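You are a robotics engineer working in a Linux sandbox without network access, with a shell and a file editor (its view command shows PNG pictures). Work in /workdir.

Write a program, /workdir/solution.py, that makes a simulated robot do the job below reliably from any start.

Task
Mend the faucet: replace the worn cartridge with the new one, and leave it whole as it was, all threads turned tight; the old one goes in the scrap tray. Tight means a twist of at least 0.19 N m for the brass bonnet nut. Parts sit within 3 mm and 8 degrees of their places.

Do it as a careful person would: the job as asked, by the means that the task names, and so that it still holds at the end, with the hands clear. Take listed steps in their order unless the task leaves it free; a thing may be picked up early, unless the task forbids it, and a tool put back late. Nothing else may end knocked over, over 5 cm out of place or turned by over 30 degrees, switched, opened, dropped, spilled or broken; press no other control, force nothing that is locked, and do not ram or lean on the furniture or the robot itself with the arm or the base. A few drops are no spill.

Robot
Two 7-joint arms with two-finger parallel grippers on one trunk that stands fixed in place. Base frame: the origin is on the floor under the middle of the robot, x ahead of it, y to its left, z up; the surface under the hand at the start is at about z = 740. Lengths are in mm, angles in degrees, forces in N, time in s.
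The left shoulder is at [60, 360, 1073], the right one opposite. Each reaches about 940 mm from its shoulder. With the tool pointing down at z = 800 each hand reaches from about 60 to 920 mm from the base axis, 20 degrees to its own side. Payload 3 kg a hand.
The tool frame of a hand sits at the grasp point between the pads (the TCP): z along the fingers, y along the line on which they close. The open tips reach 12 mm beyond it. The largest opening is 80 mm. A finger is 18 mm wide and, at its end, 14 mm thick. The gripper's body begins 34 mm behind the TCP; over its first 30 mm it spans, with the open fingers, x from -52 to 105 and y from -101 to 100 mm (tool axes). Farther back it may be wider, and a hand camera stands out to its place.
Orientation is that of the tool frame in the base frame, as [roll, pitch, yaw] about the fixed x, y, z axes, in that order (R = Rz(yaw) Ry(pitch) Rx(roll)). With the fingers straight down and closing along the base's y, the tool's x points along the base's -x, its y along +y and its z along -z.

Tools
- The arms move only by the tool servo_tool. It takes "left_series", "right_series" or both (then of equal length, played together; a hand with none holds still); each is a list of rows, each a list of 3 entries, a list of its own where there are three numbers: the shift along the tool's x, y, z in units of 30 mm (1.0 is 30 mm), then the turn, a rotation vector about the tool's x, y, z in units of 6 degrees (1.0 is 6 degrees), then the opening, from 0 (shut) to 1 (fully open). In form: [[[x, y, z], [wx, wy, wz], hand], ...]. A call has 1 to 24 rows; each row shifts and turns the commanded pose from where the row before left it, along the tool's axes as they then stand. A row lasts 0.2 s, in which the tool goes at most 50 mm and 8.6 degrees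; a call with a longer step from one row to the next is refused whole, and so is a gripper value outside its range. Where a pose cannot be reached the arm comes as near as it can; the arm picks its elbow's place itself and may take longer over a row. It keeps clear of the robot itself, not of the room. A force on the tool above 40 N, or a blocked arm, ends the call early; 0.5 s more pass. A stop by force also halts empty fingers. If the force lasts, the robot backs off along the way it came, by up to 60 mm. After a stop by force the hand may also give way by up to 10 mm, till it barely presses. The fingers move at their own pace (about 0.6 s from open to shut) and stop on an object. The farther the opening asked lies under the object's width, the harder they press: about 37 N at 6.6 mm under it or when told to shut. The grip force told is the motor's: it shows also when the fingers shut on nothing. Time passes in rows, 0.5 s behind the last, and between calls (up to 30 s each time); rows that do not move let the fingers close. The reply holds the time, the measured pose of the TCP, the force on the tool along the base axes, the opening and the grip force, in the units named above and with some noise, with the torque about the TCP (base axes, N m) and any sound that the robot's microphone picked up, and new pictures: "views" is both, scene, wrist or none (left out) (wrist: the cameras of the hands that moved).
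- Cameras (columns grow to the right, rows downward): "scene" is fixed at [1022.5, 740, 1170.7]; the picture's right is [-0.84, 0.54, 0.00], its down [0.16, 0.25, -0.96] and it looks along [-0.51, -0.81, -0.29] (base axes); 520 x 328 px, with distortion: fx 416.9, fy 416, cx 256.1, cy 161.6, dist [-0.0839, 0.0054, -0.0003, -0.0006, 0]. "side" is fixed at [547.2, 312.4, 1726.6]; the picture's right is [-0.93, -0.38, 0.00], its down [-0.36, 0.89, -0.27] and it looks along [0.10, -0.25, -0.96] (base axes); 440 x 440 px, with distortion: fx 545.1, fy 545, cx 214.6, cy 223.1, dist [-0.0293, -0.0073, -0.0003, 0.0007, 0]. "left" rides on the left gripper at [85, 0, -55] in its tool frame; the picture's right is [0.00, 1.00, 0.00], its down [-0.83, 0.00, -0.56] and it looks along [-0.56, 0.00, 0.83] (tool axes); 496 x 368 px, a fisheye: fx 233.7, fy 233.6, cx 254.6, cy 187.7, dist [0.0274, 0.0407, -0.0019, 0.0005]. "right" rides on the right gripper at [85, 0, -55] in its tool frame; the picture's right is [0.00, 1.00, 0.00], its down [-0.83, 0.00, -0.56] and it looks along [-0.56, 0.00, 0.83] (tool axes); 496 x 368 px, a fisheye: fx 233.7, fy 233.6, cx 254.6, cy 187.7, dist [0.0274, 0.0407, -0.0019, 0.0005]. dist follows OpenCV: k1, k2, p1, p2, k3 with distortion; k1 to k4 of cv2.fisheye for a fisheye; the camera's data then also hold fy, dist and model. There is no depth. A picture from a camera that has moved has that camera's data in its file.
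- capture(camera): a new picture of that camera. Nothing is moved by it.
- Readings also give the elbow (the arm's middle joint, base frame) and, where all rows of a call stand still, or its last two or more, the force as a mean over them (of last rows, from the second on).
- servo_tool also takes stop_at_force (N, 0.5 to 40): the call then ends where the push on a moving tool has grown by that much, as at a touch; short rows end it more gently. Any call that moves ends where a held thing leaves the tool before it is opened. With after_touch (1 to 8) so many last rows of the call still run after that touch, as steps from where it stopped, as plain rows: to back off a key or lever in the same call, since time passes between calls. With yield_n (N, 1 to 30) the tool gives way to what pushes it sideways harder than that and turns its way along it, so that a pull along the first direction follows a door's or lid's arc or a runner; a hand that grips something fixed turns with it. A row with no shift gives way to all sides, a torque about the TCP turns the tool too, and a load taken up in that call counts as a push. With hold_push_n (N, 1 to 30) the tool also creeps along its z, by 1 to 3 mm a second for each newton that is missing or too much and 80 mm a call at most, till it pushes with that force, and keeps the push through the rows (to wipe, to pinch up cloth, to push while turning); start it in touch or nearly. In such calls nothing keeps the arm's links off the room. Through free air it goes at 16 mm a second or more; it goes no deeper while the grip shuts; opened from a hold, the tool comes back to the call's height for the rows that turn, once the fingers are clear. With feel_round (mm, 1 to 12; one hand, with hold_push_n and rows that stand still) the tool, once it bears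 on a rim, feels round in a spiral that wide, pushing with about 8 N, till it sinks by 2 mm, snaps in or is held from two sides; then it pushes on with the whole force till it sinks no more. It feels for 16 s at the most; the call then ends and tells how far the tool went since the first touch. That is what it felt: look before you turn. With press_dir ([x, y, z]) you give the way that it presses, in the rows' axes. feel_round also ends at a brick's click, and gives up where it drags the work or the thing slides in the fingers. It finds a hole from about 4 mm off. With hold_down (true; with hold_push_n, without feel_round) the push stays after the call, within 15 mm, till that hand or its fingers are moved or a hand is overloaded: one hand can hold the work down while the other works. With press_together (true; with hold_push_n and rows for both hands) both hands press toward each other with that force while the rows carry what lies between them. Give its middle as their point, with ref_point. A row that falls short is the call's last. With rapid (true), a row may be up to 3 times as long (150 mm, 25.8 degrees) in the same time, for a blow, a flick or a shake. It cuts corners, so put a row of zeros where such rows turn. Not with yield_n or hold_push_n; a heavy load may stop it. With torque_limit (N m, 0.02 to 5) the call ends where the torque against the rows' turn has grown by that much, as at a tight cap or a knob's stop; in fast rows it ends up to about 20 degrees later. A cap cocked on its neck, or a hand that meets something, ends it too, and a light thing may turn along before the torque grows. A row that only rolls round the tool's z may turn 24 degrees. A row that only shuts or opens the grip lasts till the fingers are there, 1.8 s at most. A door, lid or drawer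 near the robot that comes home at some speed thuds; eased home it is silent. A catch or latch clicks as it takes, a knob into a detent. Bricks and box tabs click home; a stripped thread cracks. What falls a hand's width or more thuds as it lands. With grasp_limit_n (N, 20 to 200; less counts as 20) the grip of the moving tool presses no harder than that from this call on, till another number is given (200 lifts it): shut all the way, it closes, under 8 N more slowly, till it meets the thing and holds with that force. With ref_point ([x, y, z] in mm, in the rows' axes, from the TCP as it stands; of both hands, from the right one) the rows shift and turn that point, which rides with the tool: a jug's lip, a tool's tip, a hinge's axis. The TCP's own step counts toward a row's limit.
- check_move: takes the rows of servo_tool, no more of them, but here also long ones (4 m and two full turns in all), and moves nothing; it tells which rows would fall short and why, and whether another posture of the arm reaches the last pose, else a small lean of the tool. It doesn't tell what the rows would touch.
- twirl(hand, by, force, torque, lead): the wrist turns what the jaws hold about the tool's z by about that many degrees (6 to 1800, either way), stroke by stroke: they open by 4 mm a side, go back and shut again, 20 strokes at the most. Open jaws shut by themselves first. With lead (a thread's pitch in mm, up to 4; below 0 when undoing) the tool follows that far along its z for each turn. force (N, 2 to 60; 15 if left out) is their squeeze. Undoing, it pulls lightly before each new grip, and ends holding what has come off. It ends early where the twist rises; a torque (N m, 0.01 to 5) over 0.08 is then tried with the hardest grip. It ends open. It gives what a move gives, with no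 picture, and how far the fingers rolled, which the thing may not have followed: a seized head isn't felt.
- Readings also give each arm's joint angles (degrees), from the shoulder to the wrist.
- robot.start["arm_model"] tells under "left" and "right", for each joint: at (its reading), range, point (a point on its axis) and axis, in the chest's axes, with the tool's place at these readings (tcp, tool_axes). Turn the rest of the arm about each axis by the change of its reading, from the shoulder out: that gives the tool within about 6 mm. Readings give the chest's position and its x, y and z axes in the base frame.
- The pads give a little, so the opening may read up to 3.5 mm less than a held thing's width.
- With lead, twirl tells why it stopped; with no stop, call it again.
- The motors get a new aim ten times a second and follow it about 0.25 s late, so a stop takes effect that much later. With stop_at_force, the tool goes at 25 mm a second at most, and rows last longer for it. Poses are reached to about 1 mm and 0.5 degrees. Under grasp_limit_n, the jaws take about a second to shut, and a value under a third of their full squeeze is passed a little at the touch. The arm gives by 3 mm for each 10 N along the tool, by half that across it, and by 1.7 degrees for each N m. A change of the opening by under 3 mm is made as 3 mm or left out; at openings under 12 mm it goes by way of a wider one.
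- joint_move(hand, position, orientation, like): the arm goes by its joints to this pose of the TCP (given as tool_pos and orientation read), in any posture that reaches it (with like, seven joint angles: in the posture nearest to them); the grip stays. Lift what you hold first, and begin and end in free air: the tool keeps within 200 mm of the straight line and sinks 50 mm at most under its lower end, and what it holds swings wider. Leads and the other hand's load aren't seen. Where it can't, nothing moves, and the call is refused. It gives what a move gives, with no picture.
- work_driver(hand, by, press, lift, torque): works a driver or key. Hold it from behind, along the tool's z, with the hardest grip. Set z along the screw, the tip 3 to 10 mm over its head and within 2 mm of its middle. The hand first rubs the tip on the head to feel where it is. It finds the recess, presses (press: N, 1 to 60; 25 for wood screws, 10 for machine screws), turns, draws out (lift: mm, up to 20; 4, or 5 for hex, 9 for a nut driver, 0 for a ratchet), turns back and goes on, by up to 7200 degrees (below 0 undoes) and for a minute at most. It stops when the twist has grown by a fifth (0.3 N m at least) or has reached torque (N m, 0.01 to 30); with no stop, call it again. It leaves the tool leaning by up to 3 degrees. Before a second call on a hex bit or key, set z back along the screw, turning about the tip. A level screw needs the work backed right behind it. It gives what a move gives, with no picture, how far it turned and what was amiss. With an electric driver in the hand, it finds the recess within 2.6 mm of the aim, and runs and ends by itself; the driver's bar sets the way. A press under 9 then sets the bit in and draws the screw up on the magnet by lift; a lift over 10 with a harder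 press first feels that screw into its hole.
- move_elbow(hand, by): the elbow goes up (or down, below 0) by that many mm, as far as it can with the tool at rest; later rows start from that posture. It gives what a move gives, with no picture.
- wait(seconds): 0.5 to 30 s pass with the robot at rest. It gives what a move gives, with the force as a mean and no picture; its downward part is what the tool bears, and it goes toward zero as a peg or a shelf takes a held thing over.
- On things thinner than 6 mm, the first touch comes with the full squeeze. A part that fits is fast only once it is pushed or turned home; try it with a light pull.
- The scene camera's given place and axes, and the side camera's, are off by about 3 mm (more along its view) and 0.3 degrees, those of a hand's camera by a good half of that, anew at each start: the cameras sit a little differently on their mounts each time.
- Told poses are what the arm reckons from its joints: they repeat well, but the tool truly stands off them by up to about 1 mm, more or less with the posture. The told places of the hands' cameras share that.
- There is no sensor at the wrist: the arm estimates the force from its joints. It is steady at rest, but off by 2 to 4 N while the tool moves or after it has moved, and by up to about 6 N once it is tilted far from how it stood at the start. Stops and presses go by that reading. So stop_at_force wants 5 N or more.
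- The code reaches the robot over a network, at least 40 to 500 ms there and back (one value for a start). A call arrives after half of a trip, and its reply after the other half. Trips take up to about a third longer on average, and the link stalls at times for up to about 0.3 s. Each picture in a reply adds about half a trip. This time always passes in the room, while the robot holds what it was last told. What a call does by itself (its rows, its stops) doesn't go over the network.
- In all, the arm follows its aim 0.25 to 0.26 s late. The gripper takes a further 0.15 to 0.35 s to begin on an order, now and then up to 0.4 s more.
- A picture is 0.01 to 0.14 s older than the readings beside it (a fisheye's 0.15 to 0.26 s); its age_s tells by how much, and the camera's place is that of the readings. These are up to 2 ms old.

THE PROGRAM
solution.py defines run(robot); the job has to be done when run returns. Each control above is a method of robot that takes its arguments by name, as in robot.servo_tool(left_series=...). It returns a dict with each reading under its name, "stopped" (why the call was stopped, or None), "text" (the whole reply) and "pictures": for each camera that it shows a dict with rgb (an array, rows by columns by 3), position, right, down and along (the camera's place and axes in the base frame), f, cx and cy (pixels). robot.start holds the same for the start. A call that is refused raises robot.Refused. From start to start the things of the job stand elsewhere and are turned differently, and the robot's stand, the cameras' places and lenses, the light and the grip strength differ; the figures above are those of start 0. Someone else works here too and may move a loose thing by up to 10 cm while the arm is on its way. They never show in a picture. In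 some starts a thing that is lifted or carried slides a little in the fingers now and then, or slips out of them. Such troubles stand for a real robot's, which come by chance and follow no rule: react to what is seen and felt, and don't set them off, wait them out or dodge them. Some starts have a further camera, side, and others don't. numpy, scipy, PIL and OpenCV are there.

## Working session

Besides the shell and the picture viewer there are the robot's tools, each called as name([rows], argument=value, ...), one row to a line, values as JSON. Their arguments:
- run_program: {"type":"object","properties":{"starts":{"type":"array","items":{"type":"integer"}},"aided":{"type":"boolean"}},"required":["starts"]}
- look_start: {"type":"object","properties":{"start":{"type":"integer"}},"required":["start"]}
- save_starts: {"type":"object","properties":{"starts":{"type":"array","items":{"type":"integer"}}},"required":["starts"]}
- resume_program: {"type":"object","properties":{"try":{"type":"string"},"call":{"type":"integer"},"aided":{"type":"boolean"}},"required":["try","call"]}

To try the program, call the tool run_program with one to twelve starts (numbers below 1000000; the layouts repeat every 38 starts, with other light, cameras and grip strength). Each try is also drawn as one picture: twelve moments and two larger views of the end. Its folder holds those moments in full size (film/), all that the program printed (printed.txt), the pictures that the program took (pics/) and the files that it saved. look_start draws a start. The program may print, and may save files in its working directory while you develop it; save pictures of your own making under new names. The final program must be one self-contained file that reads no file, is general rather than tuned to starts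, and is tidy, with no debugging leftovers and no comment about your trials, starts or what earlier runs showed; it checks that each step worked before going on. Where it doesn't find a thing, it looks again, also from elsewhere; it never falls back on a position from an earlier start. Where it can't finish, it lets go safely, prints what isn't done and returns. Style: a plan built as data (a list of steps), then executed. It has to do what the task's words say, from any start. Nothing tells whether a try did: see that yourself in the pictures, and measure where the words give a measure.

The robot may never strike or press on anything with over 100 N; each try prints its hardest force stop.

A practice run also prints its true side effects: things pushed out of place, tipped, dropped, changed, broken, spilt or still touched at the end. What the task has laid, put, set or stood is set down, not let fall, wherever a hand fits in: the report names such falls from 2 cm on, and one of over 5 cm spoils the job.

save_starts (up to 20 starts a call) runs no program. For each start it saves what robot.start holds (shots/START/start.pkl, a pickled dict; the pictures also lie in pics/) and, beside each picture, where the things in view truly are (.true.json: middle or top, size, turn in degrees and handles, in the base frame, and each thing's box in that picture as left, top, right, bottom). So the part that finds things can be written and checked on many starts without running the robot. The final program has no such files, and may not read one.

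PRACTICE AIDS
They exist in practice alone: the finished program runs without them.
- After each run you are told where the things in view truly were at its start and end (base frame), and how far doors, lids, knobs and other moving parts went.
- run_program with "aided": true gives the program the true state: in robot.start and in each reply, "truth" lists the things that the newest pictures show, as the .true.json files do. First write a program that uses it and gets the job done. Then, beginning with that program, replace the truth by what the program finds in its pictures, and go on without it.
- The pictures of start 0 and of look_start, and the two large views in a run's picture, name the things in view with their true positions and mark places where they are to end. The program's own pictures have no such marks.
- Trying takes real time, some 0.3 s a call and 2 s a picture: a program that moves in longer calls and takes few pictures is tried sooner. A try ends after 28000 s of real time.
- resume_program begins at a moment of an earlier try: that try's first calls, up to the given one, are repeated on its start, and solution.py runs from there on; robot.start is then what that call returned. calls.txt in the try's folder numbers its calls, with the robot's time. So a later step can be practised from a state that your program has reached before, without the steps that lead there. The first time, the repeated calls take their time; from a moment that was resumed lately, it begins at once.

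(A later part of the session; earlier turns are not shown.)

```bash
cd /workdir; sed -n 900,1411p dev/core.py
```

```text
        merit = -np.abs(tilt) / 2 - np.hypot(u, v) / 10
        return self.best_pose(hold.part, upright_shape(hold.part), tcp, heading, lean, merit, 12)


# ---------------------------------------------------------------- the job

class Job:
    def __init__(self, robot):
        self.arms = [Arm(robot, side) for side in ("right", "left")]
        self.start_pictures = [Picture(data) for data in robot.start["pictures"].values()]
        self.arm = self.bench = self.hold = None
        self.missing = {}  # parts that have to be looked for, and where they were last

    # moving

    def go(self, *pose, **options):
        """Moves the working hand, and checks that it keeps its load."""
        stopped = self.arm.move(*pose, **options)
        if self.hold and not self.jaws_hold(self.hold):
            raise Mishap(f"the {self.hold.part.name} slipped out of the jaws")
        return stopped

    def jaws_hold(self, hold):
        return -2.5 < self.arm.reading("finger_gap") - hold.width < 4.5

    def over(self, z, pose=None):
        """The point at that height on the line along which the hand comes down to a pose."""
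        tcp, heading, lean = pose or (self.arm.pos, self.arm.heading, self.arm.lean)
        return tcp + way_up(heading, lean) * (z - tcp[2])

    def rise(self):
        if self.arm.pos[2] < TRAVEL_Z - 1:
            over_faucet = span(self.arm.pos - self.bench.faucet.foot) < 25
            self.go(at_height(self.arm.pos, TRAVEL_Z) if over_faucet else self.over(TRAVEL_Z))
        if abs(self.arm.lean) > STEEP:
            self.go(lean=0.0)

    def travel(self, pose):
        """Goes over a pose, and leans far only there."""
        self.rise()
        if abs(pose[2]) > STEEP:
            self.go(self.over(TRAVEL_Z, pose), pose[1], 0.0)
        self.go(self.over(TRAVEL_Z, pose), *pose[1:], rest=1)

    def feel_down(self, pos, step=4.0):
        """Goes gently toward pos; tells whether something stopped the hand before it."""
        return self.go(pos, step=step, loaded=True, stop_at_force=7)

    def come_down(self, pose, z):
        """Comes down toward a pose as far as that height, which has to be free."""
        quick = GUARD_Z + (self.hold.part.grip if self.hold else 12)
        if self.arm.pos[2] > quick + 5:
            self.go(self.over(max(quick, z), pose))
        for _ in range(2):
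            if z >= quick or not self.feel_down(self.over(z, pose)):
                return
        raise Mishap("something is in the way of the hand")

    def look_from(self, pos, turn):
        pos = self.arm.nearest_reachable(pos, 2 if pos[2] < HIGH_Z else 20)
        self.go(pos, self.arm.mid_heading(pos) + turn, 0.0, rest=2)
        return self.arm.look()

    def sweep(self, turns):
        """The wrist turns in the order that begins nearest to where the wrist is."""
        now = self.arm.heading - self.arm.mid_heading(self.arm.pos)
        return turns if abs(turns[0] - now) < abs(turns[-1] - now) else turns[::-1]

    def hover(self, choose):
        """Goes over the pose that choose gives, and chooses anew if things have been moved."""
        self.rise()
        for _ in range(5):
            pose = choose()
            self.travel(pose)
            picture = self.arm.look()
            if not self.bench.follow(picture):
                return pose, picture
        raise Mishap("the things on the bench keep moving")

    # finding

    def choose_arm(self, effort):
        """Makes the arm with the least effort the working one, and takes the other out of the way."""
        self.arm, idle = sorted(self.arms, key=effort)
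        idle.move(at_height(idle.pos, max(idle.pos[2], 1100)))
        idle.move(at_height(idle.shoulder + [340, 0, 0], 1120), idle.mid_heading(idle.shoulder + [1, 0, 0]))
        self.go(at_height(self.arm.pos, max(self.arm.pos[2], HIGH_Z)))

    def survey(self):
        centre = rough_tray(self.start_pictures)
        self.choose_arm(lambda arm: span(centre - arm.shoulder) + 30 * arm.sign)
        for shift in [np.zeros(3), *circle(150, 0, 4)]:
            pictures = [self.look_from(at_height(centre + shift, HIGH_Z), turn) for turn in self.sweep((-120, 0, 120))]
            score, faucet = find_faucet(pictures, centre + shift)
            if score > 0.06:
                break
        else:
            raise Mishap("the faucet is not to be seen")
        tray = find_tray(pictures, centre, 200)[1]
        self.choose_arm(lambda arm: max(span(faucet.foot - arm.shoulder) + 60, span(tray.foot - arm.shoulder)))
        close = [self.look_from(at_height(faucet.foot, HIGH_Z), self.sweep((-130, 130))[0])]
        close += [self.look_from(at_height(faucet.foot, TRAVEL_Z), turn) for turn in self.sweep(range(-130, 131, 52))]
        faucet, self.arm.mount = measure_faucet(close, faucet)
        self.bench = Bench(self.arm, faucet, tray, pictures + close)
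        ground = self.bench.ground(NEW, faucet.foot, 330, 2.0)
        score, foot = max((find_standing(picture, NEW, ground) for picture in close), key=lambda top: top[0])
        if score > SURE:
            self.bench.places[NEW] = Place(foot, None)
        else:
            self.missing[NEW] = faucet.foot

    def look_round(self, centre, z, back):
        """Pictures from four sides, with the hand that far back from centre."""
        self.rise()
        middle = self.arm.mid_heading(centre)
        return [self.look_from(self.bench.off_leaflet(at_height(centre, z) - back * along(middle + turn)), turn)
                for turn in self.sweep((-135, -45, 45, 135))]

    def locate(self, part):
        """The pose of a missing part: looks where it was last, then from higher up and from all round."""
        bench, last, refuted = self.bench, self.missing[part], []
        on_faucet = bench.seat(part).foot + np.arange(0.0, 60.0, 2.0)[:, None] * UP

        def find(pictures, centre, half):
            ground = np.concatenate([bench.ground(part, centre, half, 3.0, refuted), on_faucet[span(on_faucet - centre) < half]])
            return find_lying(pictures, part, ground)

        score, pose = find(self.look_round(last, TRAVEL_Z, 45), last, 120)
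        if score > FOUND and span(pose.middle - last) < 50:
            return pose
        for centre in [last, *(bench.faucet.foot + circle(150, 0, 4))]:
            pictures = None
            for _ in range(3):
                if score > GLIMPSED:
                    guess = pose.middle
                    score, pose = find(self.look_round(guess, TRAVEL_Z, 45), guess, 50)
                    if score > FOUND:
                        return pose
                    refuted.append(guess)
                pictures = pictures or self.look_round(centre, HIGH_Z, 0)
                score, pose = find(pictures, centre, 240)
                if score < GLIMPSED:
                    break
        raise Mishap(f"the {part.name} is not to be seen")

    def lose(self, part, why):
        self.missing[part] = self.bench.places.pop(part).foot
        raise Mishap(f"the {part.name} {why}")

    def confirm(self, part, picture, half=8):
        """Checks in the picture that the part is at its place, and notes exactly where."""
        place = self.bench.places[part]
        score, foot = find_standing(picture, part, grid(place.foot, half, 0.7))
        if score < FOUND or span(foot - place.foot) > half + 1:
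            self.lose(part, "is not where it should be")
        if not self.bench.on_faucet(part):
            self.bench.places[part] = Place(foot, place.yaw)
        return foot

    def read_yaw(self, part):
        """Finds out from above which way the lever or a cartridge is turned."""
        self.rise()
        read, places = dot_scores if part is LEVER else rib_scores, self.bench.places
        for _ in range(3):
            foot, scores = places[part].foot, 0
            for turn in self.sweep((-110, 0, 110)):
                picture = self.look_from(at_height(foot, TRAVEL_Z), turn)
                self.bench.follow(picture)
                scores = scores + read(picture, self.confirm(part, picture), np.eye(3))
            if span(places[part].foot - foot) < 10:
                break
        places[part] = places[part]._replace(yaw=peak_yaw(scores))

    def inspect(self, picture):
        """Measures how the held part sits in the jaws."""
        part, (tcp, axes) = self.hold.part, self.arm.measured()
        score, offset, pitch = find_held(picture, self.hold, tcp, axes)
        if score < FOUND:
            raise Mishap(f"the {part.name} sits askew in the jaws")
        part_axes = axes * [-1, 1, -1] @ upright_axes(0.0, -pitch)
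        dots = dot_scores(picture, tcp + part_axes @ offset, part_axes) if part is LEVER else 0
        yaw = peak_yaw(dots) - self.arm.heading if np.any(dots) else self.hold.yaw
        self.hold = self.hold._replace(offset=offset, pitch=pitch, yaw=yaw)

    # handling

    def grip(self, part):
        """Shuts the jaws on the part at whose place the hand is."""
        yaw = self.bench.places[part].yaw - self.arm.heading
        hold = Hold(part, -part.grip * UP, self.arm.lean, 90 * np.round(yaw / 90) if part.jaw_step == 90 else yaw, part.width)
        self.arm.set_jaws(0)
        if not self.jaws_hold(hold):
            self.arm.set_jaws(jaw_opening(part))
            self.lose(part, "did not come between the jaws")
        del self.bench.places[part]
        self.hold = hold

    def release(self, foot=None):
        """Opens the jaws on the held part, which stands on that foot or else on the faucet."""
        foot = at_height(self.bench.faucet.foot, self.held_foot()[2]) if foot is None else foot
        hold, self.hold = self.hold, None
        self.bench.places[hold.part] = Place(foot, self.arm.heading + hold.yaw)
        self.arm.set_jaws(hold.width + 16)

    def held_foot(self):
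        tcp, axes = self.arm.measured()
        return tcp + axes * [-1, 1, -1] @ upright_axes(0.0, -self.hold.pitch) @ self.hold.offset

    def reach_into_faucet(self, part, heading):
        """Brings the open jaws round a part that is on the faucet."""
        arm, foot = self.arm, self.bench.places[part].foot
        self.rise()
        arm.opening = jaw_opening(part)
        self.go(at_height(foot, TRAVEL_Z), arm.mid_heading(foot), 0.0, turn=8.2)
        arm.lift_elbow()
        self.go(None, heading, turn=16)
        self.come_down((foot, heading, 0.0), foot[2] + part.grip + 6)
        self.go(foot + part.grip * UP)

    def take_from_faucet(self, part):
        arm, (foot, yaw) = self.arm, self.bench.places[part]
        turns = arm.wrist_turn(foot, yaw + np.arange(0.0, 360.0, part.jaw_step))
        self.reach_into_faucet(part, arm.mid_heading(foot) + turns[np.abs(turns).argmin()])
        self.grip(part)
        self.go(arm.pos + 14 * UP, step=1.5, loaded=True)

    def take_from_bench(self, part):
        arm, bench = self.arm, self.bench

        def choose():
            if bench.places[part].yaw is None:
                self.read_yaw(part)
            return bench.grasp_pose(part)

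        arm.opening = jaw_opening(part)
        for _ in range(4):
            (tcp, heading, lean), _ = self.hover(choose)
            self.come_down((tcp, heading, lean), bench.places[part].foot[2] + part.height + 26)
            if not bench.follow(arm.look()):
                break
        else:
            raise Mishap("the things on the bench keep moving")
        pose = at_height(bench.places[part].foot, tcp[2]), heading, lean
        bench.failed.append(heading)
        self.go(self.over(arm.pos[2], pose))
        self.come_down(pose, tcp[2])
        self.grip(part)
        bench.failed.clear()

    def take(self, part):
        """Has the part in the jaws, clear of the bench."""
        if self.hold and self.hold.part is not part:
            self.set_down(self.bench.parking_pose)
        if not self.hold:
            if self.bench.places[part].yaw is None and self.bench.on_faucet(part):
                self.read_yaw(part)
            if not self.bench.on_faucet(part):
                self.take_from_bench(part)
            elif part is NUT:
                self.unscrew(part)
            else:
                self.take_from_faucet(part)
        self.rise()

    def set_down(self, choose):
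        """Stands the held part where choose says, and checks that it stays there."""
        part = self.hold.part
        for _ in range(3):
            before = self.hold
            pose, picture = self.hover(lambda: choose(self.hold))
            self.inspect(picture)
            if abs(self.hold.pitch - before.pitch) < 3 and np.linalg.norm(self.hold.offset - before.offset) < 3:
                break
        self.come_down(pose, pose[0][2] + 6)
        if not self.feel_down(self.over(pose[0][2] - 9, pose), step=2.0):
            self.bench.room[span(self.bench.spots - pose[0]) < 50] = 0
            raise Mishap(f"nothing bears the {part.name} there")
        foot = self.held_foot()
        self.release(at_height(foot, TRAY_Z if inside(foot, self.bench.tray, TRAY_HALF) else BENCH_Z))
        self.go(self.over(self.arm.pos[2] + 50), rest=1)
        self.confirm(part, self.arm.look(), 12)

    def bring_to_faucet(self, part):
        """Holds the part upright over the faucet, turned as it has to go in."""
        arm, faucet = self.arm, self.bench.faucet
        for _ in range(6):
            self.take(part)
            turn = arm.wrist_turn(faucet.foot, faucet.yaw - self.hold.yaw)
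            if part.jaw_step == 15:
                turn = np.clip(turn, -WRIST_PLAY, WRIST_PLAY)
            heading = arm.mid_heading(faucet.foot) + turn
            tcp = faucet.foot - upright_axes(heading) @ self.hold.offset
            spare = arm.spare_reach(at_height(tcp, part.seat + part.grip), tool_axes(heading, self.hold.pitch))
            if abs(turn) > WRIST_PLAY + 5 or abs(self.hold.pitch) > 9 or spare < -1:
                self.set_down(self.bench.parking_pose)
                continue
            self.go(at_height(tcp, TRAVEL_Z), heading, self.hold.pitch, rest=1)
            self.inspect(arm.look())
            skew = wrap(faucet.yaw - self.hold.yaw - heading) * (part.jaw_step > 15)
            if abs(skew) < 8 and abs(self.hold.pitch - arm.lean) < 3:
                self.go(None, heading + skew, self.hold.pitch)
                return
        raise Mishap(f"the {part.name} does not stay straight in the jaws")

    def lower_onto_faucet(self, part):
        """Lowers the part till it rests near its seat, feeling round where it catches."""
        arm = self.arm
        self.bring_to_faucet(part)

        def tcp_for(foot_z):
            return at_height(self.bench.faucet.foot, foot_z) - upright_axes(arm.heading) @ self.hold.offset

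        self.feel_down(tcp_for(part.entry + 4))
        for width in (3, 5):
            self.go(tcp_for(part.entry + 3))
            self.feel_down(tcp_for(part.seat - 6), step=2.5)
            if self.held_foot()[2] > part.seat + part.slack:
                arm.feel_round(8, width)
                self.feel_down(at_height(arm.pos, tcp_for(part.seat - 6)[2]), step=2.5)
            if self.held_foot()[2] < part.seat + part.slack:
                return
            self.go(at_height(arm.pos, tcp_for(part.entry + 6)[2]), step=5.0)
        if part.jaw_step > 15:
            self.set_down(self.bench.parking_pose)
            self.bench.places[part] = self.bench.places[part]._replace(yaw=None)
        raise Mishap(f"the {part.name} does not go onto the faucet")

    def check_seated(self, part):
        """Lets go of the part on the faucet, and checks from above that it sits in its seat."""
        if self.hold:
            self.release()
        self.bench.places[part] = Place(self.bench.seat(part).foot, self.bench.places[part].yaw)
        self.go(at_height(self.arm.pos, min(self.arm.pos[2] + 50, TRAVEL_Z)), rest=1)
        self.confirm(part, self.arm.look(), 2.5)

    def tip(self, part, pose):
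        """Grips a fallen part, turns it toward upright as far as the bench allows and lets it down."""
        arm, bench = self.arm, self.bench
        grasp, hold = bench.lying_grasp(part, pose)
        bench.failed.append(grasp[1])
        arm.opening = min(hold.width + 23, 80)
        self.travel(grasp)
        self.come_down(grasp, grasp[0][2])
        arm.set_jaws(0)
        if self.jaws_hold(hold):
            self.hold = hold
            bench.failed.clear()
            self.let_down()
        else:
            arm.set_jaws(min(hold.width + 23, 80))

    def let_down(self):
        """Lets a part that was gripped lying settle on free bench."""
        self.rise()
        pose = self.hover(lambda: self.bench.tipping_pose(self.hold))[0]
        self.come_down(pose, pose[0][2] + 6)
        self.feel_down(pose[0] - 5 * UP, step=1.5)
        hold, self.hold = self.hold, None
        self.missing[hold.part] = self.arm.pos
        self.arm.set_jaws(hold.width + 12)
        self.go(rest=5)

    def stand_up(self, part):
        """Finds a missing part, and tips it over till it stands on its foot."""
        for _ in range(8):
            middle, axes = pose = self.locate(part)
            self.missing[part] = middle
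            if (abs(axes[2, 2]) if part is RING else axes[2, 2]) > 0.985:
                foot = middle - middle_height(part) * UP
                foot[2] = next((z for z in (BENCH_Z, TRAY_Z, PLATE_Z) if abs(z - foot[2]) < 2.5), foot[2])
                self.bench.places[part] = Place(foot, None if part.jaw_step > 15 else 0.0)
                del self.missing[part]
                return
            self.tip(part, pose)
        raise Mishap(f"the {part.name} does not stand up")

    # the steps

    def recover(self):
        """Frees the hand where it has to be, and has every part that was lost standing again."""
        hold = self.hold
        if hold and not self.jaws_hold(hold):
            self.missing[hold.part], self.hold = self.arm.pos, None
            self.arm.set_jaws(80)
        elif hold and hold.part in self.missing:
            self.let_down()
        elif hold and span(self.held_foot() - self.bench.faucet.foot) < 15 and self.held_foot()[2] < hold.part.entry:
            self.release()
        for part in list(self.missing):
            self.stand_up(part)

    def lay_aside(self, part):
        if self.hold or self.bench.on_faucet(part):
            self.take(part)
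            self.set_down(self.bench.parking_pose)

    def scrap(self, part):
        if not self.bench.in_tray(part):
            self.take(part)
            self.set_down(self.bench.tray_pose)

    def fit(self, part):
        self.lower_onto_faucet(part)
        if part.push:
            self.go(self.arm.pos - (part.slack + part.push / 2) * UP, step=1.2, loaded=True, stop_at_force=part.push)
        self.check_seated(part)

    def regrip(self, part, heading):
        """Turns the open jaws round the nut to that heading, and takes it again."""
        tcp = self.bench.places[part].foot + part.grip * UP
        self.go(tcp + 2 * UP, heading, turn=22)
        self.go(tcp)
        self.grip(part)

    def unscrew(self, part):
        """Turns the nut back stroke by stroke, till a light pull lifts it."""
        arm = self.arm
        middle = arm.mid_heading(self.bench.faucet.foot)
        self.reach_into_faucet(part, middle - 125)
        self.grip(part)
        for _ in range(10):
            self.go(arm.pos + 1.5 * UP, loaded=True)
            self.go(None, middle + 125, turn=16, loaded=True, torque_limit=1.0)
            height = arm.reading("tool_pos")[2]
            self.go(arm.pos + 4.5 * UP, step=1.5, rest=1, loaded=True)
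            if arm.reading("tool_pos")[2] > height + 2.5:
                return
            self.go(arm.pos - 5 * UP, loaded=True)
            self.release()
            self.regrip(part, middle - 125)
        raise Mishap("the nut does not come off")

    def ease_tight(self, last_heading):
        """Turns on in small steps for as long as the nut resists; tells whether it got to the full twist."""
        twists = []
        while self.arm.heading > last_heading and (len(twists) < 3 or np.mean(twists[-4:]) > FREE_TWIST):
            self.go(None, self.arm.heading - 1.5, rest=1, loaded=True)
            twists.append(self.arm.twist())
            if sum(twists[-3:]) / 3 > FULL_TWIST or twists[-1] > 2 * FULL_TWIST:
                return True
        return False

    def tighten(self, part):
        """Screws the nut down stroke by stroke, till letting go shows that it took enough twist."""
        arm = self.arm
        middle = arm.mid_heading(self.bench.faucet.foot)
        self.reach_into_faucet(part, middle + 125)
        self.grip(part)
        for _ in range(10):
            self.go(arm.pos - 1.5 * UP, loaded=True)
            full = False
            while arm.heading > middle - 120 and not full:
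                resisted = self.go(None, max(arm.heading - 130, middle - 125), turn=5.5, loaded=True, torque_limit=0.2)
                full = resisted and self.ease_tight(middle - WRIST_PLAY)
            twist = arm.twist()
            self.release()
            if full and twist - arm.twist() > TIGHT:
                return self.check_seated(part)
            self.regrip(part, middle + 125)
        raise Mishap("the nut does not get tight")

    def put_on(self, part):
        self.lower_onto_faucet(part)
        self.release()

    def withdraw(self):
        self.rise()
        self.go(self.arm.nearest_reachable(at_height(self.arm.pos, HIGH_Z), 30))

    def let_go_safely(self):
        if self.hold and self.jaws_hold(self.hold):
            self.set_down(self.bench.parking_pose)
        self.hold = None
        if self.bench:
            self.withdraw()


PLAN = [
    ("find the faucet, the tray and the new cartridge", Job.survey),
    ("take off the lever", Job.lay_aside, LEVER),
    ("take off the dome", Job.lay_aside, DOME),
    ("unscrew the nut", Job.lay_aside, NUT),
    ("take off the ring", Job.lay_aside, RING),
    ("put the worn cartridge in the tray", Job.scrap, WORN),
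    ("push in the new cartridge", Job.fit, NEW),
    ("put the ring back", Job.fit, RING),
    ("put the nut back", Job.put_on, NUT),
    ("tighten the nut", Job.tighten, NUT),
    ("push the dome back on", Job.fit, DOME),
    ("push the lever back on", Job.fit, LEVER),
    ("take the hand away", Job.withdraw),
]


def run(robot):
    job = Job(robot)
    for index, (words, step, *parts) in enumerate(PLAN):
        for _ in range(4):
            try:
                job.recover()
                step(job, *parts)
                break
            except (Mishap, robot.Refused) as mishap:
                print(f"While trying to {words}: {mishap}.")
        else:
            try:
                job.let_go_safely()
            except (Mishap, robot.Refused) as mishap:
                print(f"While letting go: {mishap}.")
            print("Not done:", "; ".join(words for words, *_ in PLAN[index:]) + ".")
            return
    print("The faucet is mended.")
```

```bash
cd /workdir; cat dev/wrap.py dev/ed.py dev/dropper.py dev/an.py dev/plan.py tr.sh; ls runs | tail -30
```

```text
"""Development wrapper: records calls and traces the core."""
import sys,pickle,time,traceback,functools,copy,glob
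sys.path.insert(0,'/workdir/dev')
import numpy as np, core
np.set_printoptions(precision=2,suppress=True,linewidth=220)
LOG={'calls':[],'trace':[],'snaps':[]}; T=open('trace.txt','w') if __name__!='__main__' else None
def short(x):
    if isinstance(x,core.Part): return x.name
    if isinstance(x,core.Hold): return f'Hold({x.part.name},{x.offset},p{x.pitch:.1f},y{x.yaw:.1f})'
    if isinstance(x,core.Pose): return f'Pose({x.middle} tilt{np.degrees(np.arccos(x.axes[2,2])):.0f} top>{core.bearing(x.axes[:,2]):.0f} x{x.axes[:,0]})'
    if isinstance(x,list) and len(x) and isinstance(x[0],tuple): return ''
    if isinstance(x,core.Picture): return f'pic{getattr(x,"n","")}'
    if isinstance(x,(core.Job,core.Bench,core.Arm)) or callable(x): return ''
    if isinstance(x,np.ndarray): return str(x) if x.size<7 else f'arr{x.shape}'
    if isinstance(x,(float,np.floating)): return f'{x:.2f}'
    if isinstance(x,(tuple,list)): return '('+', '.join(map(short,x))+')'
    return str(x)
def note(s): T.write(f'[{len(LOG["calls"])}] {s}\n'); T.flush()
class Proxy:
    def __init__(s,robot): s.r=robot; s.Refused=robot.Refused; s.start=robot.start; LOG['start']=robot.start
    def __getattr__(s,name):
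        f=getattr(s.r,name)
        def call(**k):
            try: rep=f(**k)
            except s.r.Refused as e: LOG['calls'].append((name,k,{'refused':str(e)})); note(f'REFUSED {e}'); raise
            slim={a:b for a,b in rep.items() if a!='pictures'}; slim['pictures']={c:{a:b for a,b in p.items() if a!='rgb'} for c,p in rep.get('pictures',{}).items()}
            LOG['calls'].append((name,k,slim))
            if name in('move_elbow','check_move'): note(f"   {name} {rep.get(k.get('hand','')+'_elbow')} {rep['text'][:300] if name=='check_move' else rep[k['hand']+'_joint angles']}")
            if name=='servo_tool':
                side='left' if 'left_series' in k else 'right'; g=lambda n:rep[f'{side}_{n}']
                extra=[l for l in rep['text'].split('\n') if not l.startswith(('left','right','chest','time_s','stopped','truth'))]
                note(f"   mv{len(k[side+'_series'])} t{rep['time_s']} {g('tool_pos')} {g('orientation')} F{g('wrist_force')} Tz{g('torque')[2]} g{g('finger_gap')} { {a:b for a,b in k.items() if 'series' not in a} or ''} {'STOP '+rep['stopped'].replace('the force on the tool changed by as much as was asked','force').replace('the torque grew by the amount asked; the commanded pose is now the measured one','torque').replace('; the commanded pose now lies on the row'+chr(39)+'s line, as far along as the tool got','')[:200] if rep['stopped'] else ''} {extra or ''}{[(t['yaw'],t['centre'][2]) for t in rep.get('truth') or [] if 'nut' in t['name']] if 'job' in LOG and LOG['job'].hold and LOG['job'].hold.part is core.NUT else ''}")
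            return rep
        return call
def traced(owner,name,before=False):
    if not hasattr(owner,name): return
    f=getattr(owner,name)
    @functools.wraps(f)
    def g(*a,**k):
        if before: note(f'> {name} {short(a)}')
        t=time.process_time(); r=f(*a,**k); dt=time.process_time()-t
        if not before: note(f'{name} {short(a)} -> {short(r)}'+(f' {dt:.1f}s' if dt>0.5 else '')); LOG['trace'].append((len(LOG['calls']),name,[getattr(x,'n',x) if isinstance(x,core.Picture) else x for x in a if isinstance(x,(core.Part,core.Hold,core.Picture))],r))
        return r
    setattr(owner,name,g)
def snapshot(job,words):
    if not job.bench: return
    key=lambda d:{(k.name if isinstance(k,core.Part) else k):v for k,v in d.items()}
    bench={k:v for k,v in vars(job.bench).items() if k!='arm'}; bench['places']=key(bench['places'])
    arm={k:v for k,v in vars(job.arm).items() if k not in('robot',)}; arm['reply']={k:v for k,v in arm['reply'].items() if k!='pictures'}
    LOG['snaps'].append((len(LOG['calls']),words,copy.deepcopy(dict(bench=bench,arm=arm,hold=job.hold and (job.hold.part.name,*job.hold[1:]),missing={p.name:v for p,v in job.missing.items()}))))
def restore(robot,run,call):
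    L=pickle.load(open(glob.glob(f'/workdir/runs/{run}/log.pkl')[0],'rb')); n,words,S=[s for s in L['snaps'] if s[0]==call][0]
    LOG['calls']+=L['calls'][:call]; LOG['base']=(run,call)
    P={p.name:p for p in vars(core).values() if isinstance(p,core.Part)}
    arm=core.Arm.__new__(core.Arm); vars(arm).update(S['arm'],robot=robot)
    bench=core.Bench.__new__(core.Bench); vars(bench).update(S['bench'],arm=arm); bench.places={P[k]:v for k,v in bench.places.items()}; vars(bench).setdefault('failed',[])
    return dict(arm=arm,bench=bench,hold=S['hold'] and core.Hold(P[S['hold'][0]],*S['hold'][1:]),missing={P[k]:v for k,v in dict(S['missing']).items()}),words
def install():
    look=core.Arm.look
    def look2(self): p=look(self); p.n=len(LOG['calls']); LOG.setdefault('mount',{})[p.n]=(self.side,self.mount.copy(),self.measured()); LOG['calls'][-1][2]['pictures'][self.side]['position']=p.told[0]; return p
    core.Arm.look=look2
    for n in ('find_standing','find_held','find_tray','find_faucet','measure_faucet','find_leaflet','peak_yaw','find_lying'): traced(core,n)
    for n in ('best_pose','follow','lying_grasp'): traced(core.Bench,n)
    for n in ('take','set_down','grip','release','locate','read_yaw','lower_onto_faucet','check_seated','stand_up','tip','let_down'): traced(core.Job,n,True)
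    ins=core.Job.inspect
    def ins2(self,*a): r=ins(self,*a); note(short(self.hold)); return r
    core.Job.inspect=ins2
    def pr(*a): s=' '.join(map(str,a)); note('PRINT '+s); print(f'[{len(LOG["calls"])}]',s[:200])
    core.print=pr
def run(robot,steps=None,extra=None,resume=None):
    install(); proxy=Proxy(robot); first=0; init=core.Job.__init__
    if resume:
        state,words=restore(proxy,*resume); first=[w for w,*_ in core.PLAN].index(words)
        def init(self,r): vars(self).update(state)
    def init2(self,r): init(self,r); LOG['job']=self
    core.Job.__init__=init2
    def mark(words,step):
        def g(job,*a): note('STEP '+words); snapshot(job,words); return step(job,*a)
        return g
    core.PLAN[:]=[(w,mark(w,s),*p) for w,s,*p in core.PLAN[first:steps]+(extra or [])]
    try: core.run(proxy)
    except Exception: note(traceback.format_exc()); print(traceback.format_exc()[-600:])
    finally:
        j=LOG.pop('job',None)
        if j and j.bench: LOG['bench']={k:v for k,v in vars(j.bench).items() if k!='arm'}; LOG['side']=j.arm.side
        pickle.dump(LOG,open('log.pkl','wb'))
class Ed:
    def __init__(s,f='/workdir/dev/core.py'): s.f=f; s.s=open(f).read()
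    def rep(s,a,b,cnt=1):
        assert s.s.count(a)==cnt,(a,s.s.count(a))
        s.s=s.s.replace(a,b)
    def between(s,a,b,new):
        assert s.s.count(a)==1,(a,s.s.count(a))
        i=s.s.index(a); j=s.s.index(b,i+1); s.s=s.s[:i]+new+s.s[j:]
    def save(s): compile(s.s,s.f,'exec'); open(s.f,'w').write(s.s)
import sys; sys.path.insert(0,'/workdir/dev')
import wrap as W, core, numpy as np
from core import *
NAMES={'lever':'faucet lever','dome':'chrome dome','nut':'brass bonnet nut','ring':'limit ring','new cartridge':'new cartridge','worn cartridge':'worn cartridge'}
def truth(job,part):
    for t in job.arm.reply.get('truth') or []:
        if t['name']==NAMES[part.name] and 'centre' in t: return t
def rng(job): return np.random.default_rng(int(abs(job.bench.faucet.foot[0]*1e4+job.bench.faucet.yaw*1e3))+len(W.LOG['calls']))
def drop(job,part):
    job.take(part); R=rng(job)
    arm=job.arm; b=job.bench
    far=span(b.spots-arm.shoulder); room=b.room.copy(); b.room=np.where(far<720,room,0)
    try: tcp,h,l=b.parking_pose(job.hold)
    except Mishap: b.room=room; tcp,h,l=b.parking_pose(job.hold)
    b.room=room
    tcp=arm.nearest_reachable(at_height(tcp+0.1*(b.faucet.foot-tcp),950),40)
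    lean=R.choice([-80,-95,-135] if part is not LEVER else [-100,-135,-140])
    h=bearing(tcp-arm.shoulder)-arm.sign*R.uniform(95,115)
    z=950 if lean>-110 else 1030
    job.go(at_height(tcp,z),h,0.)
    try: job.go(at_height(tcp,z),h,float(lean))
    except Mishap as e: W.note(f'lean cut {e}')
    job.hold=None; arm.set_jaws(80)
    job.go(at_height(tcp,z),h,0.); arm.lift_elbow(); job.go(at_height(tcp,950)); arm.look(); t=truth(job,part); W.note(f'DROP {part.name} lean {lean} at {tcp} -> {t}')
    if t: job.bench.room[span(job.bench.spots-np.array(t['centre']))<60]=0; job.bench.room=np.minimum(job.bench.room,span(job.bench.spots-np.array(t['centre']))-30); job.fallen=getattr(job,'fallen',{})|{part:t}
def photos(job):
    c=job.bench.faucet.foot
    for turn in job.sweep((-120,0,120)): job.look_from(at_height(c,HIGH_Z),turn)
    for part,t in job.fallen.items():
        if t['centre'][2]<700: continue
        W.note('PHOTO '+part.name)
        for turn in job.sweep((-110,0,110)): job.look_from(at_height(np.array(t['centre'])+rng(job).normal(0,8,3),TRAVEL_Z),turn)
def probe(job):
    arm=job.arm; job.rise(); b=job.bench
    i=np.argmax(np.minimum(b.room,70)+np.minimum(np.min([span(b.spots-p.foot) for p in b.places.values()],0),200)/2-np.maximum(span(b.spots-arm.shoulder)-680,0)); s=b.spots[i]; arm.set_jaws(50)
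    W.note(f'spot {s} room {b.room[i]}')
    h=bearing(s-arm.shoulder)-arm.sign*100
    job.go(at_height(s,935),h,0.); job.go(at_height(s,810))
    for lean in (30,38,46,-50,-58,-66,-74):
        job.go(at_height(s,810),h,float(lean)); job.feel_down(at_height(s,745),step=2.5); W.note(f'PROBE {lean} {arm.reading("tool_pos")[2]-740} {arm.reading("joint angles")} {arm.reply["stopped"]}'); job.go(at_height(s,810))
    job.go(None,h,0.); job.rise()
def topple(job,part):
    job.take(part); R=rng(job); arm=job.arm; b=job.bench
    lean=float(R.choice([-75,-80,-130] if part is not LEVER else [-90,-135,-135])); z={-75:830,-80:840,-90:860,-130:960,-135:975}[lean]
    spots,merit=b.free_spots(30); spot,h=(a.ravel() for a in np.meshgrid(range(len(spots)),np.arange(0.,360,20)))
    tcp=spots[spot]*[1,1,0]+z*UP; axes=tool_axes(h,lean); side=np.abs(np.sin(np.radians(h-bearing(tcp-arm.shoulder))))
    ok=(np.abs(arm.wrist_turn(tcp,h))<90)&(arm.spare_reach(tcp,axes)>20)&(arm.spare_reach(at_height(tcp[0],0)*0+tcp*[1,1,0]+975*UP)>10)&(side>0.85)
    room=b.clearance(part,hand_shape(60)+[(0,0,0,75,-130)],tcp,h,np.full(len(h),lean)); m=np.where(ok,merit[spot]+2*np.minimum(room,25)+R.normal(0,3,len(h)),-1e9); i=m.argmax()
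    h=arm.mid_heading(tcp[i])+arm.wrist_turn(tcp[i],h[i]); tcp=tcp[i]; W.note(f'TOPPLE {tcp} {h} {lean} room {room[i]} {m[i]}')
    top=at_height(tcp,max(z,950)); job.go(top,h,0.)
    try: job.go(top,h,lean); job.go(tcp)
    except Mishap as e: W.note(f'lean cut {e}')
    job.hold=None; arm.set_jaws(80); job.go(top); job.go(top,h,0.); arm.lift_elbow(); job.go(at_height(tcp,935)); arm.look(); t=truth(job,part)
    say=lambda t:t and (t['centre'],t['tilt'])
    core.print(f'DROP {part.name} lean {lean} -> {say(t)}')
    if not t or t['centre'][2]<700: return
    b.pending=tcp
def fix(job,part):
    b=job.bench; say=lambda t:t and (t['centre'],t['tilt'])
    if getattr(b,'pending',None) is None: return
    job.missing[part]=b.pending; b.pending=None
    for k in range(3):
        try: job.recover(); break
        except Mishap as e: core.print(f'  mishap {e}')
    job.missing.pop(part,None); core.print(f'  END {say(truth(job,part))} est {b.places.get(part) and b.places[part].foot}')
import sys,pickle,glob,os,cv2,numpy as np
sys.path.insert(0,'/workdir'); sys.path.insert(0,'/workdir/dev')
import core
from core import *
from mont import mont
np.set_printoptions(precision=2,suppress=True,linewidth=200)
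NAMES={'lever':'faucet lever','dome':'chrome dome','nut':'brass bonnet nut','ring':'limit ring','new cartridge':'new cartridge','worn cartridge':'worn cartridge'}
PARTS={p.name:p for p in (LEVER,DOME,NUT,RING,NEW,WORN)}
class Run:
    def __init__(s,d):
        s.d=d if os.path.isdir(d) else glob.glob(f'/workdir/runs/{d}')[0]; s.L=pickle.load(open(s.d+'/log.pkl','rb')); s.name=os.path.basename(s.d); s.start=int(s.name.split('start')[1])
    def pic(s,n,final=True):
        side,mount,tool=s.L['mount'][n]; data=dict(s.L['calls'][n-1][2]['pictures'][side]); data['rgb']=cv2.imread(s.file(n))[:,:,::-1].copy()
        if final and side==s.L.get('side'): mount=s.L['mount'][max(s.L['mount'])][1]
        p=Picture(data,mount); p.tool=tool; p.n=n; return p
    def file(s,n):
        fs=sorted((f for f in glob.glob(s.d+'/pics/*.png') if int(os.path.basename(f).split('_')[0])>0),key=lambda f:int(os.path.basename(f).split('_')[0])); ns=sorted(s.L['mount'])
        return fs[len(fs)-len(ns)+ns.index(n)]
    def truth(s,n,name):
        for t in s.L['calls'][n-1][2].get('truth') or []:
            if t['name']==NAMES.get(name,name) and 'centre' in t: return t
    def trace(s,name): return [(n,a,r) for n,k,a,r in s.L['trace'] if k==name]
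def runs(*pats): return [Run(d) for p in pats for d in sorted(glob.glob(f'/workdir/runs/{p}_start*'),key=lambda d:int(d.split('start')[-1])) if os.path.exists(d+'/log.pkl')]
def crop(p,pts,size=300,col=None,margin=1.3):
    uv=p.project(pts); lo=uv.min(0); hi=uv.max(0); cc=(lo+hi)/2; z=size/(hi-lo).max()/margin
    im=cv2.warpAffine(p.rgb[:,:,::-1],np.float32([[z,0,size/2-z*cc[0]],[0,z,size/2-z*cc[1]]]),(size,size),flags=cv2.INTER_CUBIC); im=np.clip(im*1.3,0,255).astype(np.uint8)
    for i,q in enumerate((uv-cc)*z+size/2): cv2.circle(im,tuple(np.round(q).astype(int)),1,(0,255,0) if col is None else col[i],-1)
    return im
def held_points(p,part,off,pitch):
    tcp,axes=p.tool; A=axes*[-1,1,-1]@upright_axes(0.,-pitch); foot=tcp+A@off
    return foot,A,foot+outline(part)[0]@(A*[-1,-1,1]).T
from dev.an import *
import copy
def state(r,words):
    n,w,S=[s for s in r.L['snaps'] if s[1].startswith(words)][0]; S=copy.deepcopy(S)
    arm=Arm.__new__(Arm); vars(arm).update(S['arm']); b=Bench.__new__(Bench); vars(b).update(S['bench'],arm=arm); b.places={PARTS[k]:v for k,v in b.places.items()}
    return b
def draw(b,poses=(),size=800,half=400):
    im=np.zeros((size,size,3),np.uint8); c=b.faucet.foot; k=size/2/half
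    px=lambda p:(int(size/2-(p[1]-c[1])*k),int(size/2-(p[0]-c[0])*k))
    for s,r in zip(b.spots,b.room): cv2.circle(im,px(s),int(6*k),(0,int(min(r*3,200)),0) if r>0 else (40,40,40),-1)
    for p in b.obstacles(None): cv2.circle(im,px(p),2,(255,255,255),-1)
    for tcp,h,l in poses:
        A=tool_axes(h,l); box=np.array([[-52,-101,-34],[105,-101,-34],[105,101,-34],[-52,101,-34]])@A.T+tcp
        cv2.polylines(im,[np.array([px(p) for p in box])],True,(0,255,255)); cv2.circle(im,px(tcp),5,(0,0,255),-1)
    if b.leaflet:
        p,n=b.leaflet; w=np.cross(n,UP); cv2.line(im,px(p-w*300),px(p+w*300),(255,100,0))
    return im
#!/bin/bash
# tr.sh run from to
awk -v a=$2 -v b=$3 '{n=substr($1,2)+0} n>=a && n<=b' /workdir/runs/$1/trace.txt | grep -v "find_tray\|follow (, pic[0-9]*) -> False" | grep -v "${4:-find_standing (pic[0-9]*, [a-z ]*, arr(13, 13, 3)) -> (0\.[4-9]}" | sed 's/, arr([0-9, ]*)//g; s/stop_at_force/saf/; s/stopped in row/row/; s/(right hand)//; s/(left hand)//; s/torque_limit/tl/' | cut -c1-200
031_start3
031_start4
031_start5
031_start6
031_start7
031_start8
031_start9
032_start0
032_start1
032_start12
032_start20
032_start21
032_start22
032_start24
032_start33
032_start5
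032_start9
033_start1
034_start22
035_start12
035_start22
035_start24
035_start33
035_start5
035_start9
036_start9
037_start12
037_start21
037_start9
038_start12
```

View /workdir/start0/pics/000_side.png

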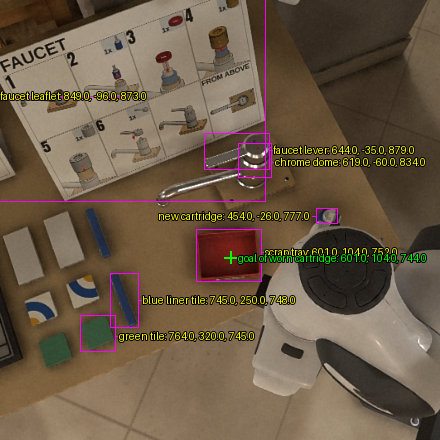

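```bash
cd /workdir; cat layouts.py | head -40; python3 layouts.py 2>/dev/null | head -45; ls shots | wc -l; df -h /workdir | tail -1
```

```text
from cam import *
import numpy as np
def things(s):
    th={}
    for f in glob.glob(f'/workdir/shots/{s}/pics/*.true.json'):
        for t in json.load(open(f))['things']:
            if 'centre' in t: th[t['name']]=t
            elif 'top' in t: th.setdefault(t['name'],dict(t,centre=t['top']))
    return th
def lay(s):
    d,_=start(s); th=things(s)
    D=th.get('chrome dome') ; F=np.array(D['centre'][:2]); a=(D['yaw']+180)%360
    return d,th,F,a
if __name__=='__main__':
  for s in range(40):
    d,th,F,a=lay(s); c,si=np.cos(np.radians(a)),np.sin(np.radians(a))
    def uv(p): q=np.array(p[:2])-F; return int(q[0]*c+q[1]*si),int(-q[0]*si+q[1]*c)
    def rr(p): return int(np.hypot(p[0]-60,p[1]+360)),int(np.hypot(p[0]-60,p[1]-360))
    C=th['new cartridge'];T=th['scrap tray'];L=th.get('faucet leaflet')
    print(s,'F',F.astype(int),int(a),rr(F),'| C',uv(C['centre']),rr(C['centre']),int(C['yaw']),'| T',uv(T['centre']),rr(T['centre']),'| L',(uv(L['centre']),int((L['yaw']-a)%360-180)) if L else None,'|',int(d['left_tool_pos'][2]),int(d['right_tool_pos'][2]))
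0 F [619 -60] 45 (634, 699) | C (-92, 140) (516, 551) 97 | T (103, 128) (712, 598) | L ((137, -188), 1) | 1040 1094
1 F [ 780 -105] 90 (763, 857) | C (22, 105) (674, 757) 163 | T (165, 46) (794, 737) | L None | 1075 1045
2 F [654  46] 45 (719, 671) | C (-127, -78) (616, 723) -120 | T (102, 81) (811, 636) | L None | 1063 1122
3 F [619  11] 45 (670, 659) | C (-103, -72) (590, 716) -143 | T (155, 83) (814, 636) | L ((50, -292), -9) | 1047 1078
4 F [ 780 -105] 90 (763, 857) | C (161, 42) (795, 743) 92 | T (26, 145) (640, 722) | L None | 1073 1108
5 F [619 -60] 45 (634, 699) | C (-84, 173) (523, 519) 56 | T (158, 98) (770, 646) | L ((103, -311), 11) | 1077 1092
6 F [619 -60] 45 (634, 699) | C (-56, 145) (552, 548) 50 | T (74, 158) (682, 561) | L ((99, -249), 15) | 1059 1120
7 F [ 495 -530] 0 (467, 990) | C (-103, 44) (355, 908) -120 | T (73, 126) (509, 917) | L None | 1127 1133
8 F [ 689 -131] 45 (669, 797) | C (-175, -9) (521, 805) -135 | T (21, 113) (650, 688) | L None | 1057 1038
9 F [619 -60] 45 (634, 699) | C (-48, 105) (564, 588) -27 | T (197, 59) (814, 698) | L None | 1063 1090
10 F [654 -95] 45 (650, 748) | C (-107, 48) (532, 693) 86 | T (183, -8) (827, 801) | L None | 1140 1073
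11 F [495 -80] 0 (517, 618) | C (-29, 115) (566, 520) 142 | T (192, 28) (698, 750) | L ((170, -205), -1) | 1143 1040
12 F [ 689 -131] 45 (669, 797) | C (-21, 108) (610, 687) 156 | T (135, 120) (760, 711) | L None | 1066 1133
13 F [ 689 -131] 45 (669, 797) | C (32, -77) (733, 879) 99 | T (211, 88) (840, 768) | L None | 1099 1098
14 F [619 -60] 45 (634, 699) | C (-3, 78) (612, 621) -37 | T (116, 129) (726, 602) | L ((83, -199), 9) | 1092 1122
15 F [ 689 -131] 45 (669, 797) | C (0, -121) (729, 918) -51 | T (210, 60) (847, 793) | L None | 1122 1055
16 F [583 -25] 45 (621, 649) | C (-118, 13) (503, 628) 22 | T (-108, 124) (497, 517) | L ((155, -302), -14) | 1042 1064
17 F [780  -5] 90 (802, 807) | C (-105, 90) (677, 786) -105 | T (95, 116) (753, 661) | L None | 1065 1106
18 F [689  11] 45 (730, 719) | C (-159, 151) (548, 541) 62 | T (177, 160) (884, 650) | L None | 1058 1144
19 F [619  11] 45 (670, 659) | C (183, -24) (855, 744) 154 | T (143, 99) (801, 615) | L ((62, -256), 6) | 1071 1068
20 F [ 780 -105] 90 (763, 857) | C (116, 30) (783, 773) 42 | T (121, 142) (690, 672) | L None | 1088 1144
21 F [ 689 -131] 45 (669, 797) | C (-152, 79) (497, 714) -38 | T (85, 119) (711, 696) | L None | 1045 1074
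22 F [583 -25] 45 (621, 649) | C (-106, 74) (503, 567) 11 | T (183, 115) (790, 596) | L None | 1102 1045
23 F [619  11] 45 (670, 659) | C (-79, 115) (578, 530) -24 | T (129, 154) (787, 560) | L ((103, -222), 6) | 1120 1049
24 F [619  11] 45 (670, 659) | C (-62, -74) (629, 721) 8 | T (74, 126) (731, 561) | L None | 1120 1088
25 F [583 -25] 45 (621, 649) | C (37, 133) (644, 526) 173 | T (154, 49) (765, 643) | L ((77, -262), -5) | 1086 1092
26 F [619  11] 45 (670, 659) | C (-89, -82) (607, 727) 94 | T (162, 72) (822, 649) | L None | 1099 1116
27 F [689 -60] 45 (696, 756) | C (-142, -92) (608, 834) 28 | T (51, 115) (718, 657) | L None | 1088 1128
28 F [689 -60] 45 (696, 756) | C (-127, 64) (555, 677) 48 | T (205, 68) (878, 760) | L None | 1108 1066
29 F [654 -95] 45 (650, 748) | C (15, 161) (627, 591) 151 | T (144, 86) (766, 698) | L ((97, -254), -15) | 1135 1108
30 F [619 -60] 45 (634, 699) | C (-92, 9) (543, 683) 130 | T (125, 73) (741, 658) | L ((54, -208), 3) | 1113 1059
31 F [654 -95] 45 (650, 748) | C (137, 96) (757, 686) 124 | T (210, 6) (848, 797) | L None | 1039 1044
32 F [654 -95] 45 (650, 748) | C (-134, -11) (532, 753) -175 | T (110, 132) (724, 643) | L None | 1050 1127
33 F [619 -60] 45 (634, 699) | C (156, 94) (768, 650) -134 | T (24, 157) (632, 548) | L None | 1146 1046
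34 F [ 689 -131] 45 (669, 797) | C (-83, 140) (542, 652) 21 | T (144, 145) (763, 690) | L None | 1084 1056
35 F [ 689 -131] 45 (669, 797) | C (-55, 86) (585, 706) 14 | T (138, 120) (762, 712) | L None | 1114 1073
36 F [654 -95] 45 (650, 748) | C (-97, -36) (576, 778) 151 | T (17, 132) (633, 620) | L ((104, -253), -16) | 1043 1046
37 F [619 -60] 45 (634, 699) | C (-38, 77) (578, 617) -64 | T (104, 110) (715, 616) | L None | 1117 1057
38 F [619 -60] 45 (634, 699) | C (-92, 140) (516, 551) 97 | T (103, 128) (712, 598) | L None | 1118 1107
39 F [ 780 -105] 90 (763, 857) | C (22, 105) (674, 757) 163 | T (165, 46) (794, 737) | L None | 1140 1067
40
/dev/vda        252G  2.6G   79G   4% /
```

```bash
cd /workdir; cat t30.py | head -50; cat t31.py | head -40; grep -h "PHOTO\|DROP" runs/032_start*/trace.txt | cut -c1-160 | head -60
```

```text
from dev.an import *
from fall import *
import time,re
from multiprocessing import Pool
def cases():
    out=[]
    for d in sorted(glob.glob('runs/03[4-9]_start*')):
        lines=open(d+'/trace.txt').read().split('\n')
        for l in lines:
            m=re.match(r'\[(\d+)\] PHOTO (.*)',l)
            if m: out.append((os.path.basename(d),m[2],int(m[1]),3))
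    out+=[('029_start31','lever',40,0),('029_start31','nut',116,0),('029_start2','lever',41,0),('035_start22','new cartridge',44,0),('035_start12','dome',78,0)]
    return out
def show(p,part,pose):
    sight=unit(p.place-pose.middle); up=pose.axes[:,2]; cos=sight@up; ahead=unit(sight-cos*up); A=np.stack([ahead,np.cross(up,ahead),up],-1)
    pts=pose.middle+silhouette(part,np.round(np.degrees(np.arccos(cos))/5)*5,3.0)[0]@A.T
    if part is LEVER: pts=np.concatenate([pts,pose.middle+(HANDLE-14*UP)@pose.axes.T])
    return crop(p,pts,160)
def work(c):
    name,pn,n0,k=c; r=Run(name); part=PARTS[pn]; ns=[n for n in sorted(r.L['mount']) if n>n0][:3]; P=[r.pic(n) for n in ns]
    ts=[r.truth(n,pn) for n in sorted(r.L['mount']) if n>n0]; t=([t for t in ts if t]+[{'centre':[0,0,0]}])[0]; cen=np.array(t['centre'])
    if cen[2]<700: return None
    t0=time.process_time(); s,pose=find_fallen(P,part,grid(at_height(cen+[11.3,-20.7,0],740),R,3.0).reshape(-1,3),(0,90,109,180) if 'cart' in pn else (0,90,180))
    if pose is None: return f'{name} {pn} none',None
    rival=max([a for a,q in find_fallen.tops if np.linalg.norm(q.middle-pose.middle)>8 or q.axes[:,2]@pose.axes[:,2]<0.8],default=0)
    mid=pose.middle+(pose.axes@[34.7,0,6] if part is LEVER else 0)
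    return f'{name:12} {pn:15} {s:.2f} rival {rival:.2f} err {mid-cen} tilt {np.degrees(np.arccos(pose.axes[2,2])):.0f}/{t["tilt"]} n{find_fallen.n} {time.process_time()-t0:.0f}s',show(P[0],part,pose)
R=int(sys.argv[1])
if __name__=='__main__':
    cv2.setNumThreads(1)
    with Pool(os.cpu_count()) as pool: res=[x for x in pool.map(work,cases(),1) if x]
    for s,_ in res: print(s)
    ims=[im for _,im in res if im is not None]
    while len(ims)%7: ims.append(ims[0]*0)
    cv2.imwrite('view/f.png',np.vstack([np.hstack(ims[i:i+7]) for i in range(0,len(ims),7)]))
from dev.an import *
sets=[('037_start9',(45,47,49,51,53,55,57,59),51),('037_start12',(45,47,49,51,53,55,57,59),59),('037_start21',(45,47,49,51),51),('036_start9',(44,46,48,50,52,54,56,58),58)]
D=[]
for name,ns,n in sets:
    r=Run(name); pose=[x for m,a,x in r.trace('find_lying') if m==n][0][1]; D.append(([r.pic(k) for k in ns],pose))
def edge(P,pose,y,z0,z1,roll):
    pts=np.linspace([28,y,z0-14],[88,y,z1-14],25); A=pose.axes@upright_axes(roll)
    return np.mean([p.edge_score((pts,pts+(pts[1]-pts[0])/25),pose.middle[None],A[None])[0] for p in P])
# scan single edges for the lever on its side and upside down
for (P,pose),s in zip(D,sets):
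    print(s[0],pose.axes[:,0],np.degrees(np.arccos(pose.axes[2,2])))
    res=[]
    for z0,z1,th,w,roll in product(np.arange(20,29,1.),np.arange(32,41,1.5),(2,3,4),(7,8.5),(-6,-3,0,3,6)):
        res.append((np.mean([edge(P[:4],pose,sy*w,z0+sz*th,z1+sz*th,float(roll)) for sy in(1,-1) for sz in (1,-1)]),z0,z1,th,w,roll))
    print(np.array(sorted(res)[-4:]))
```

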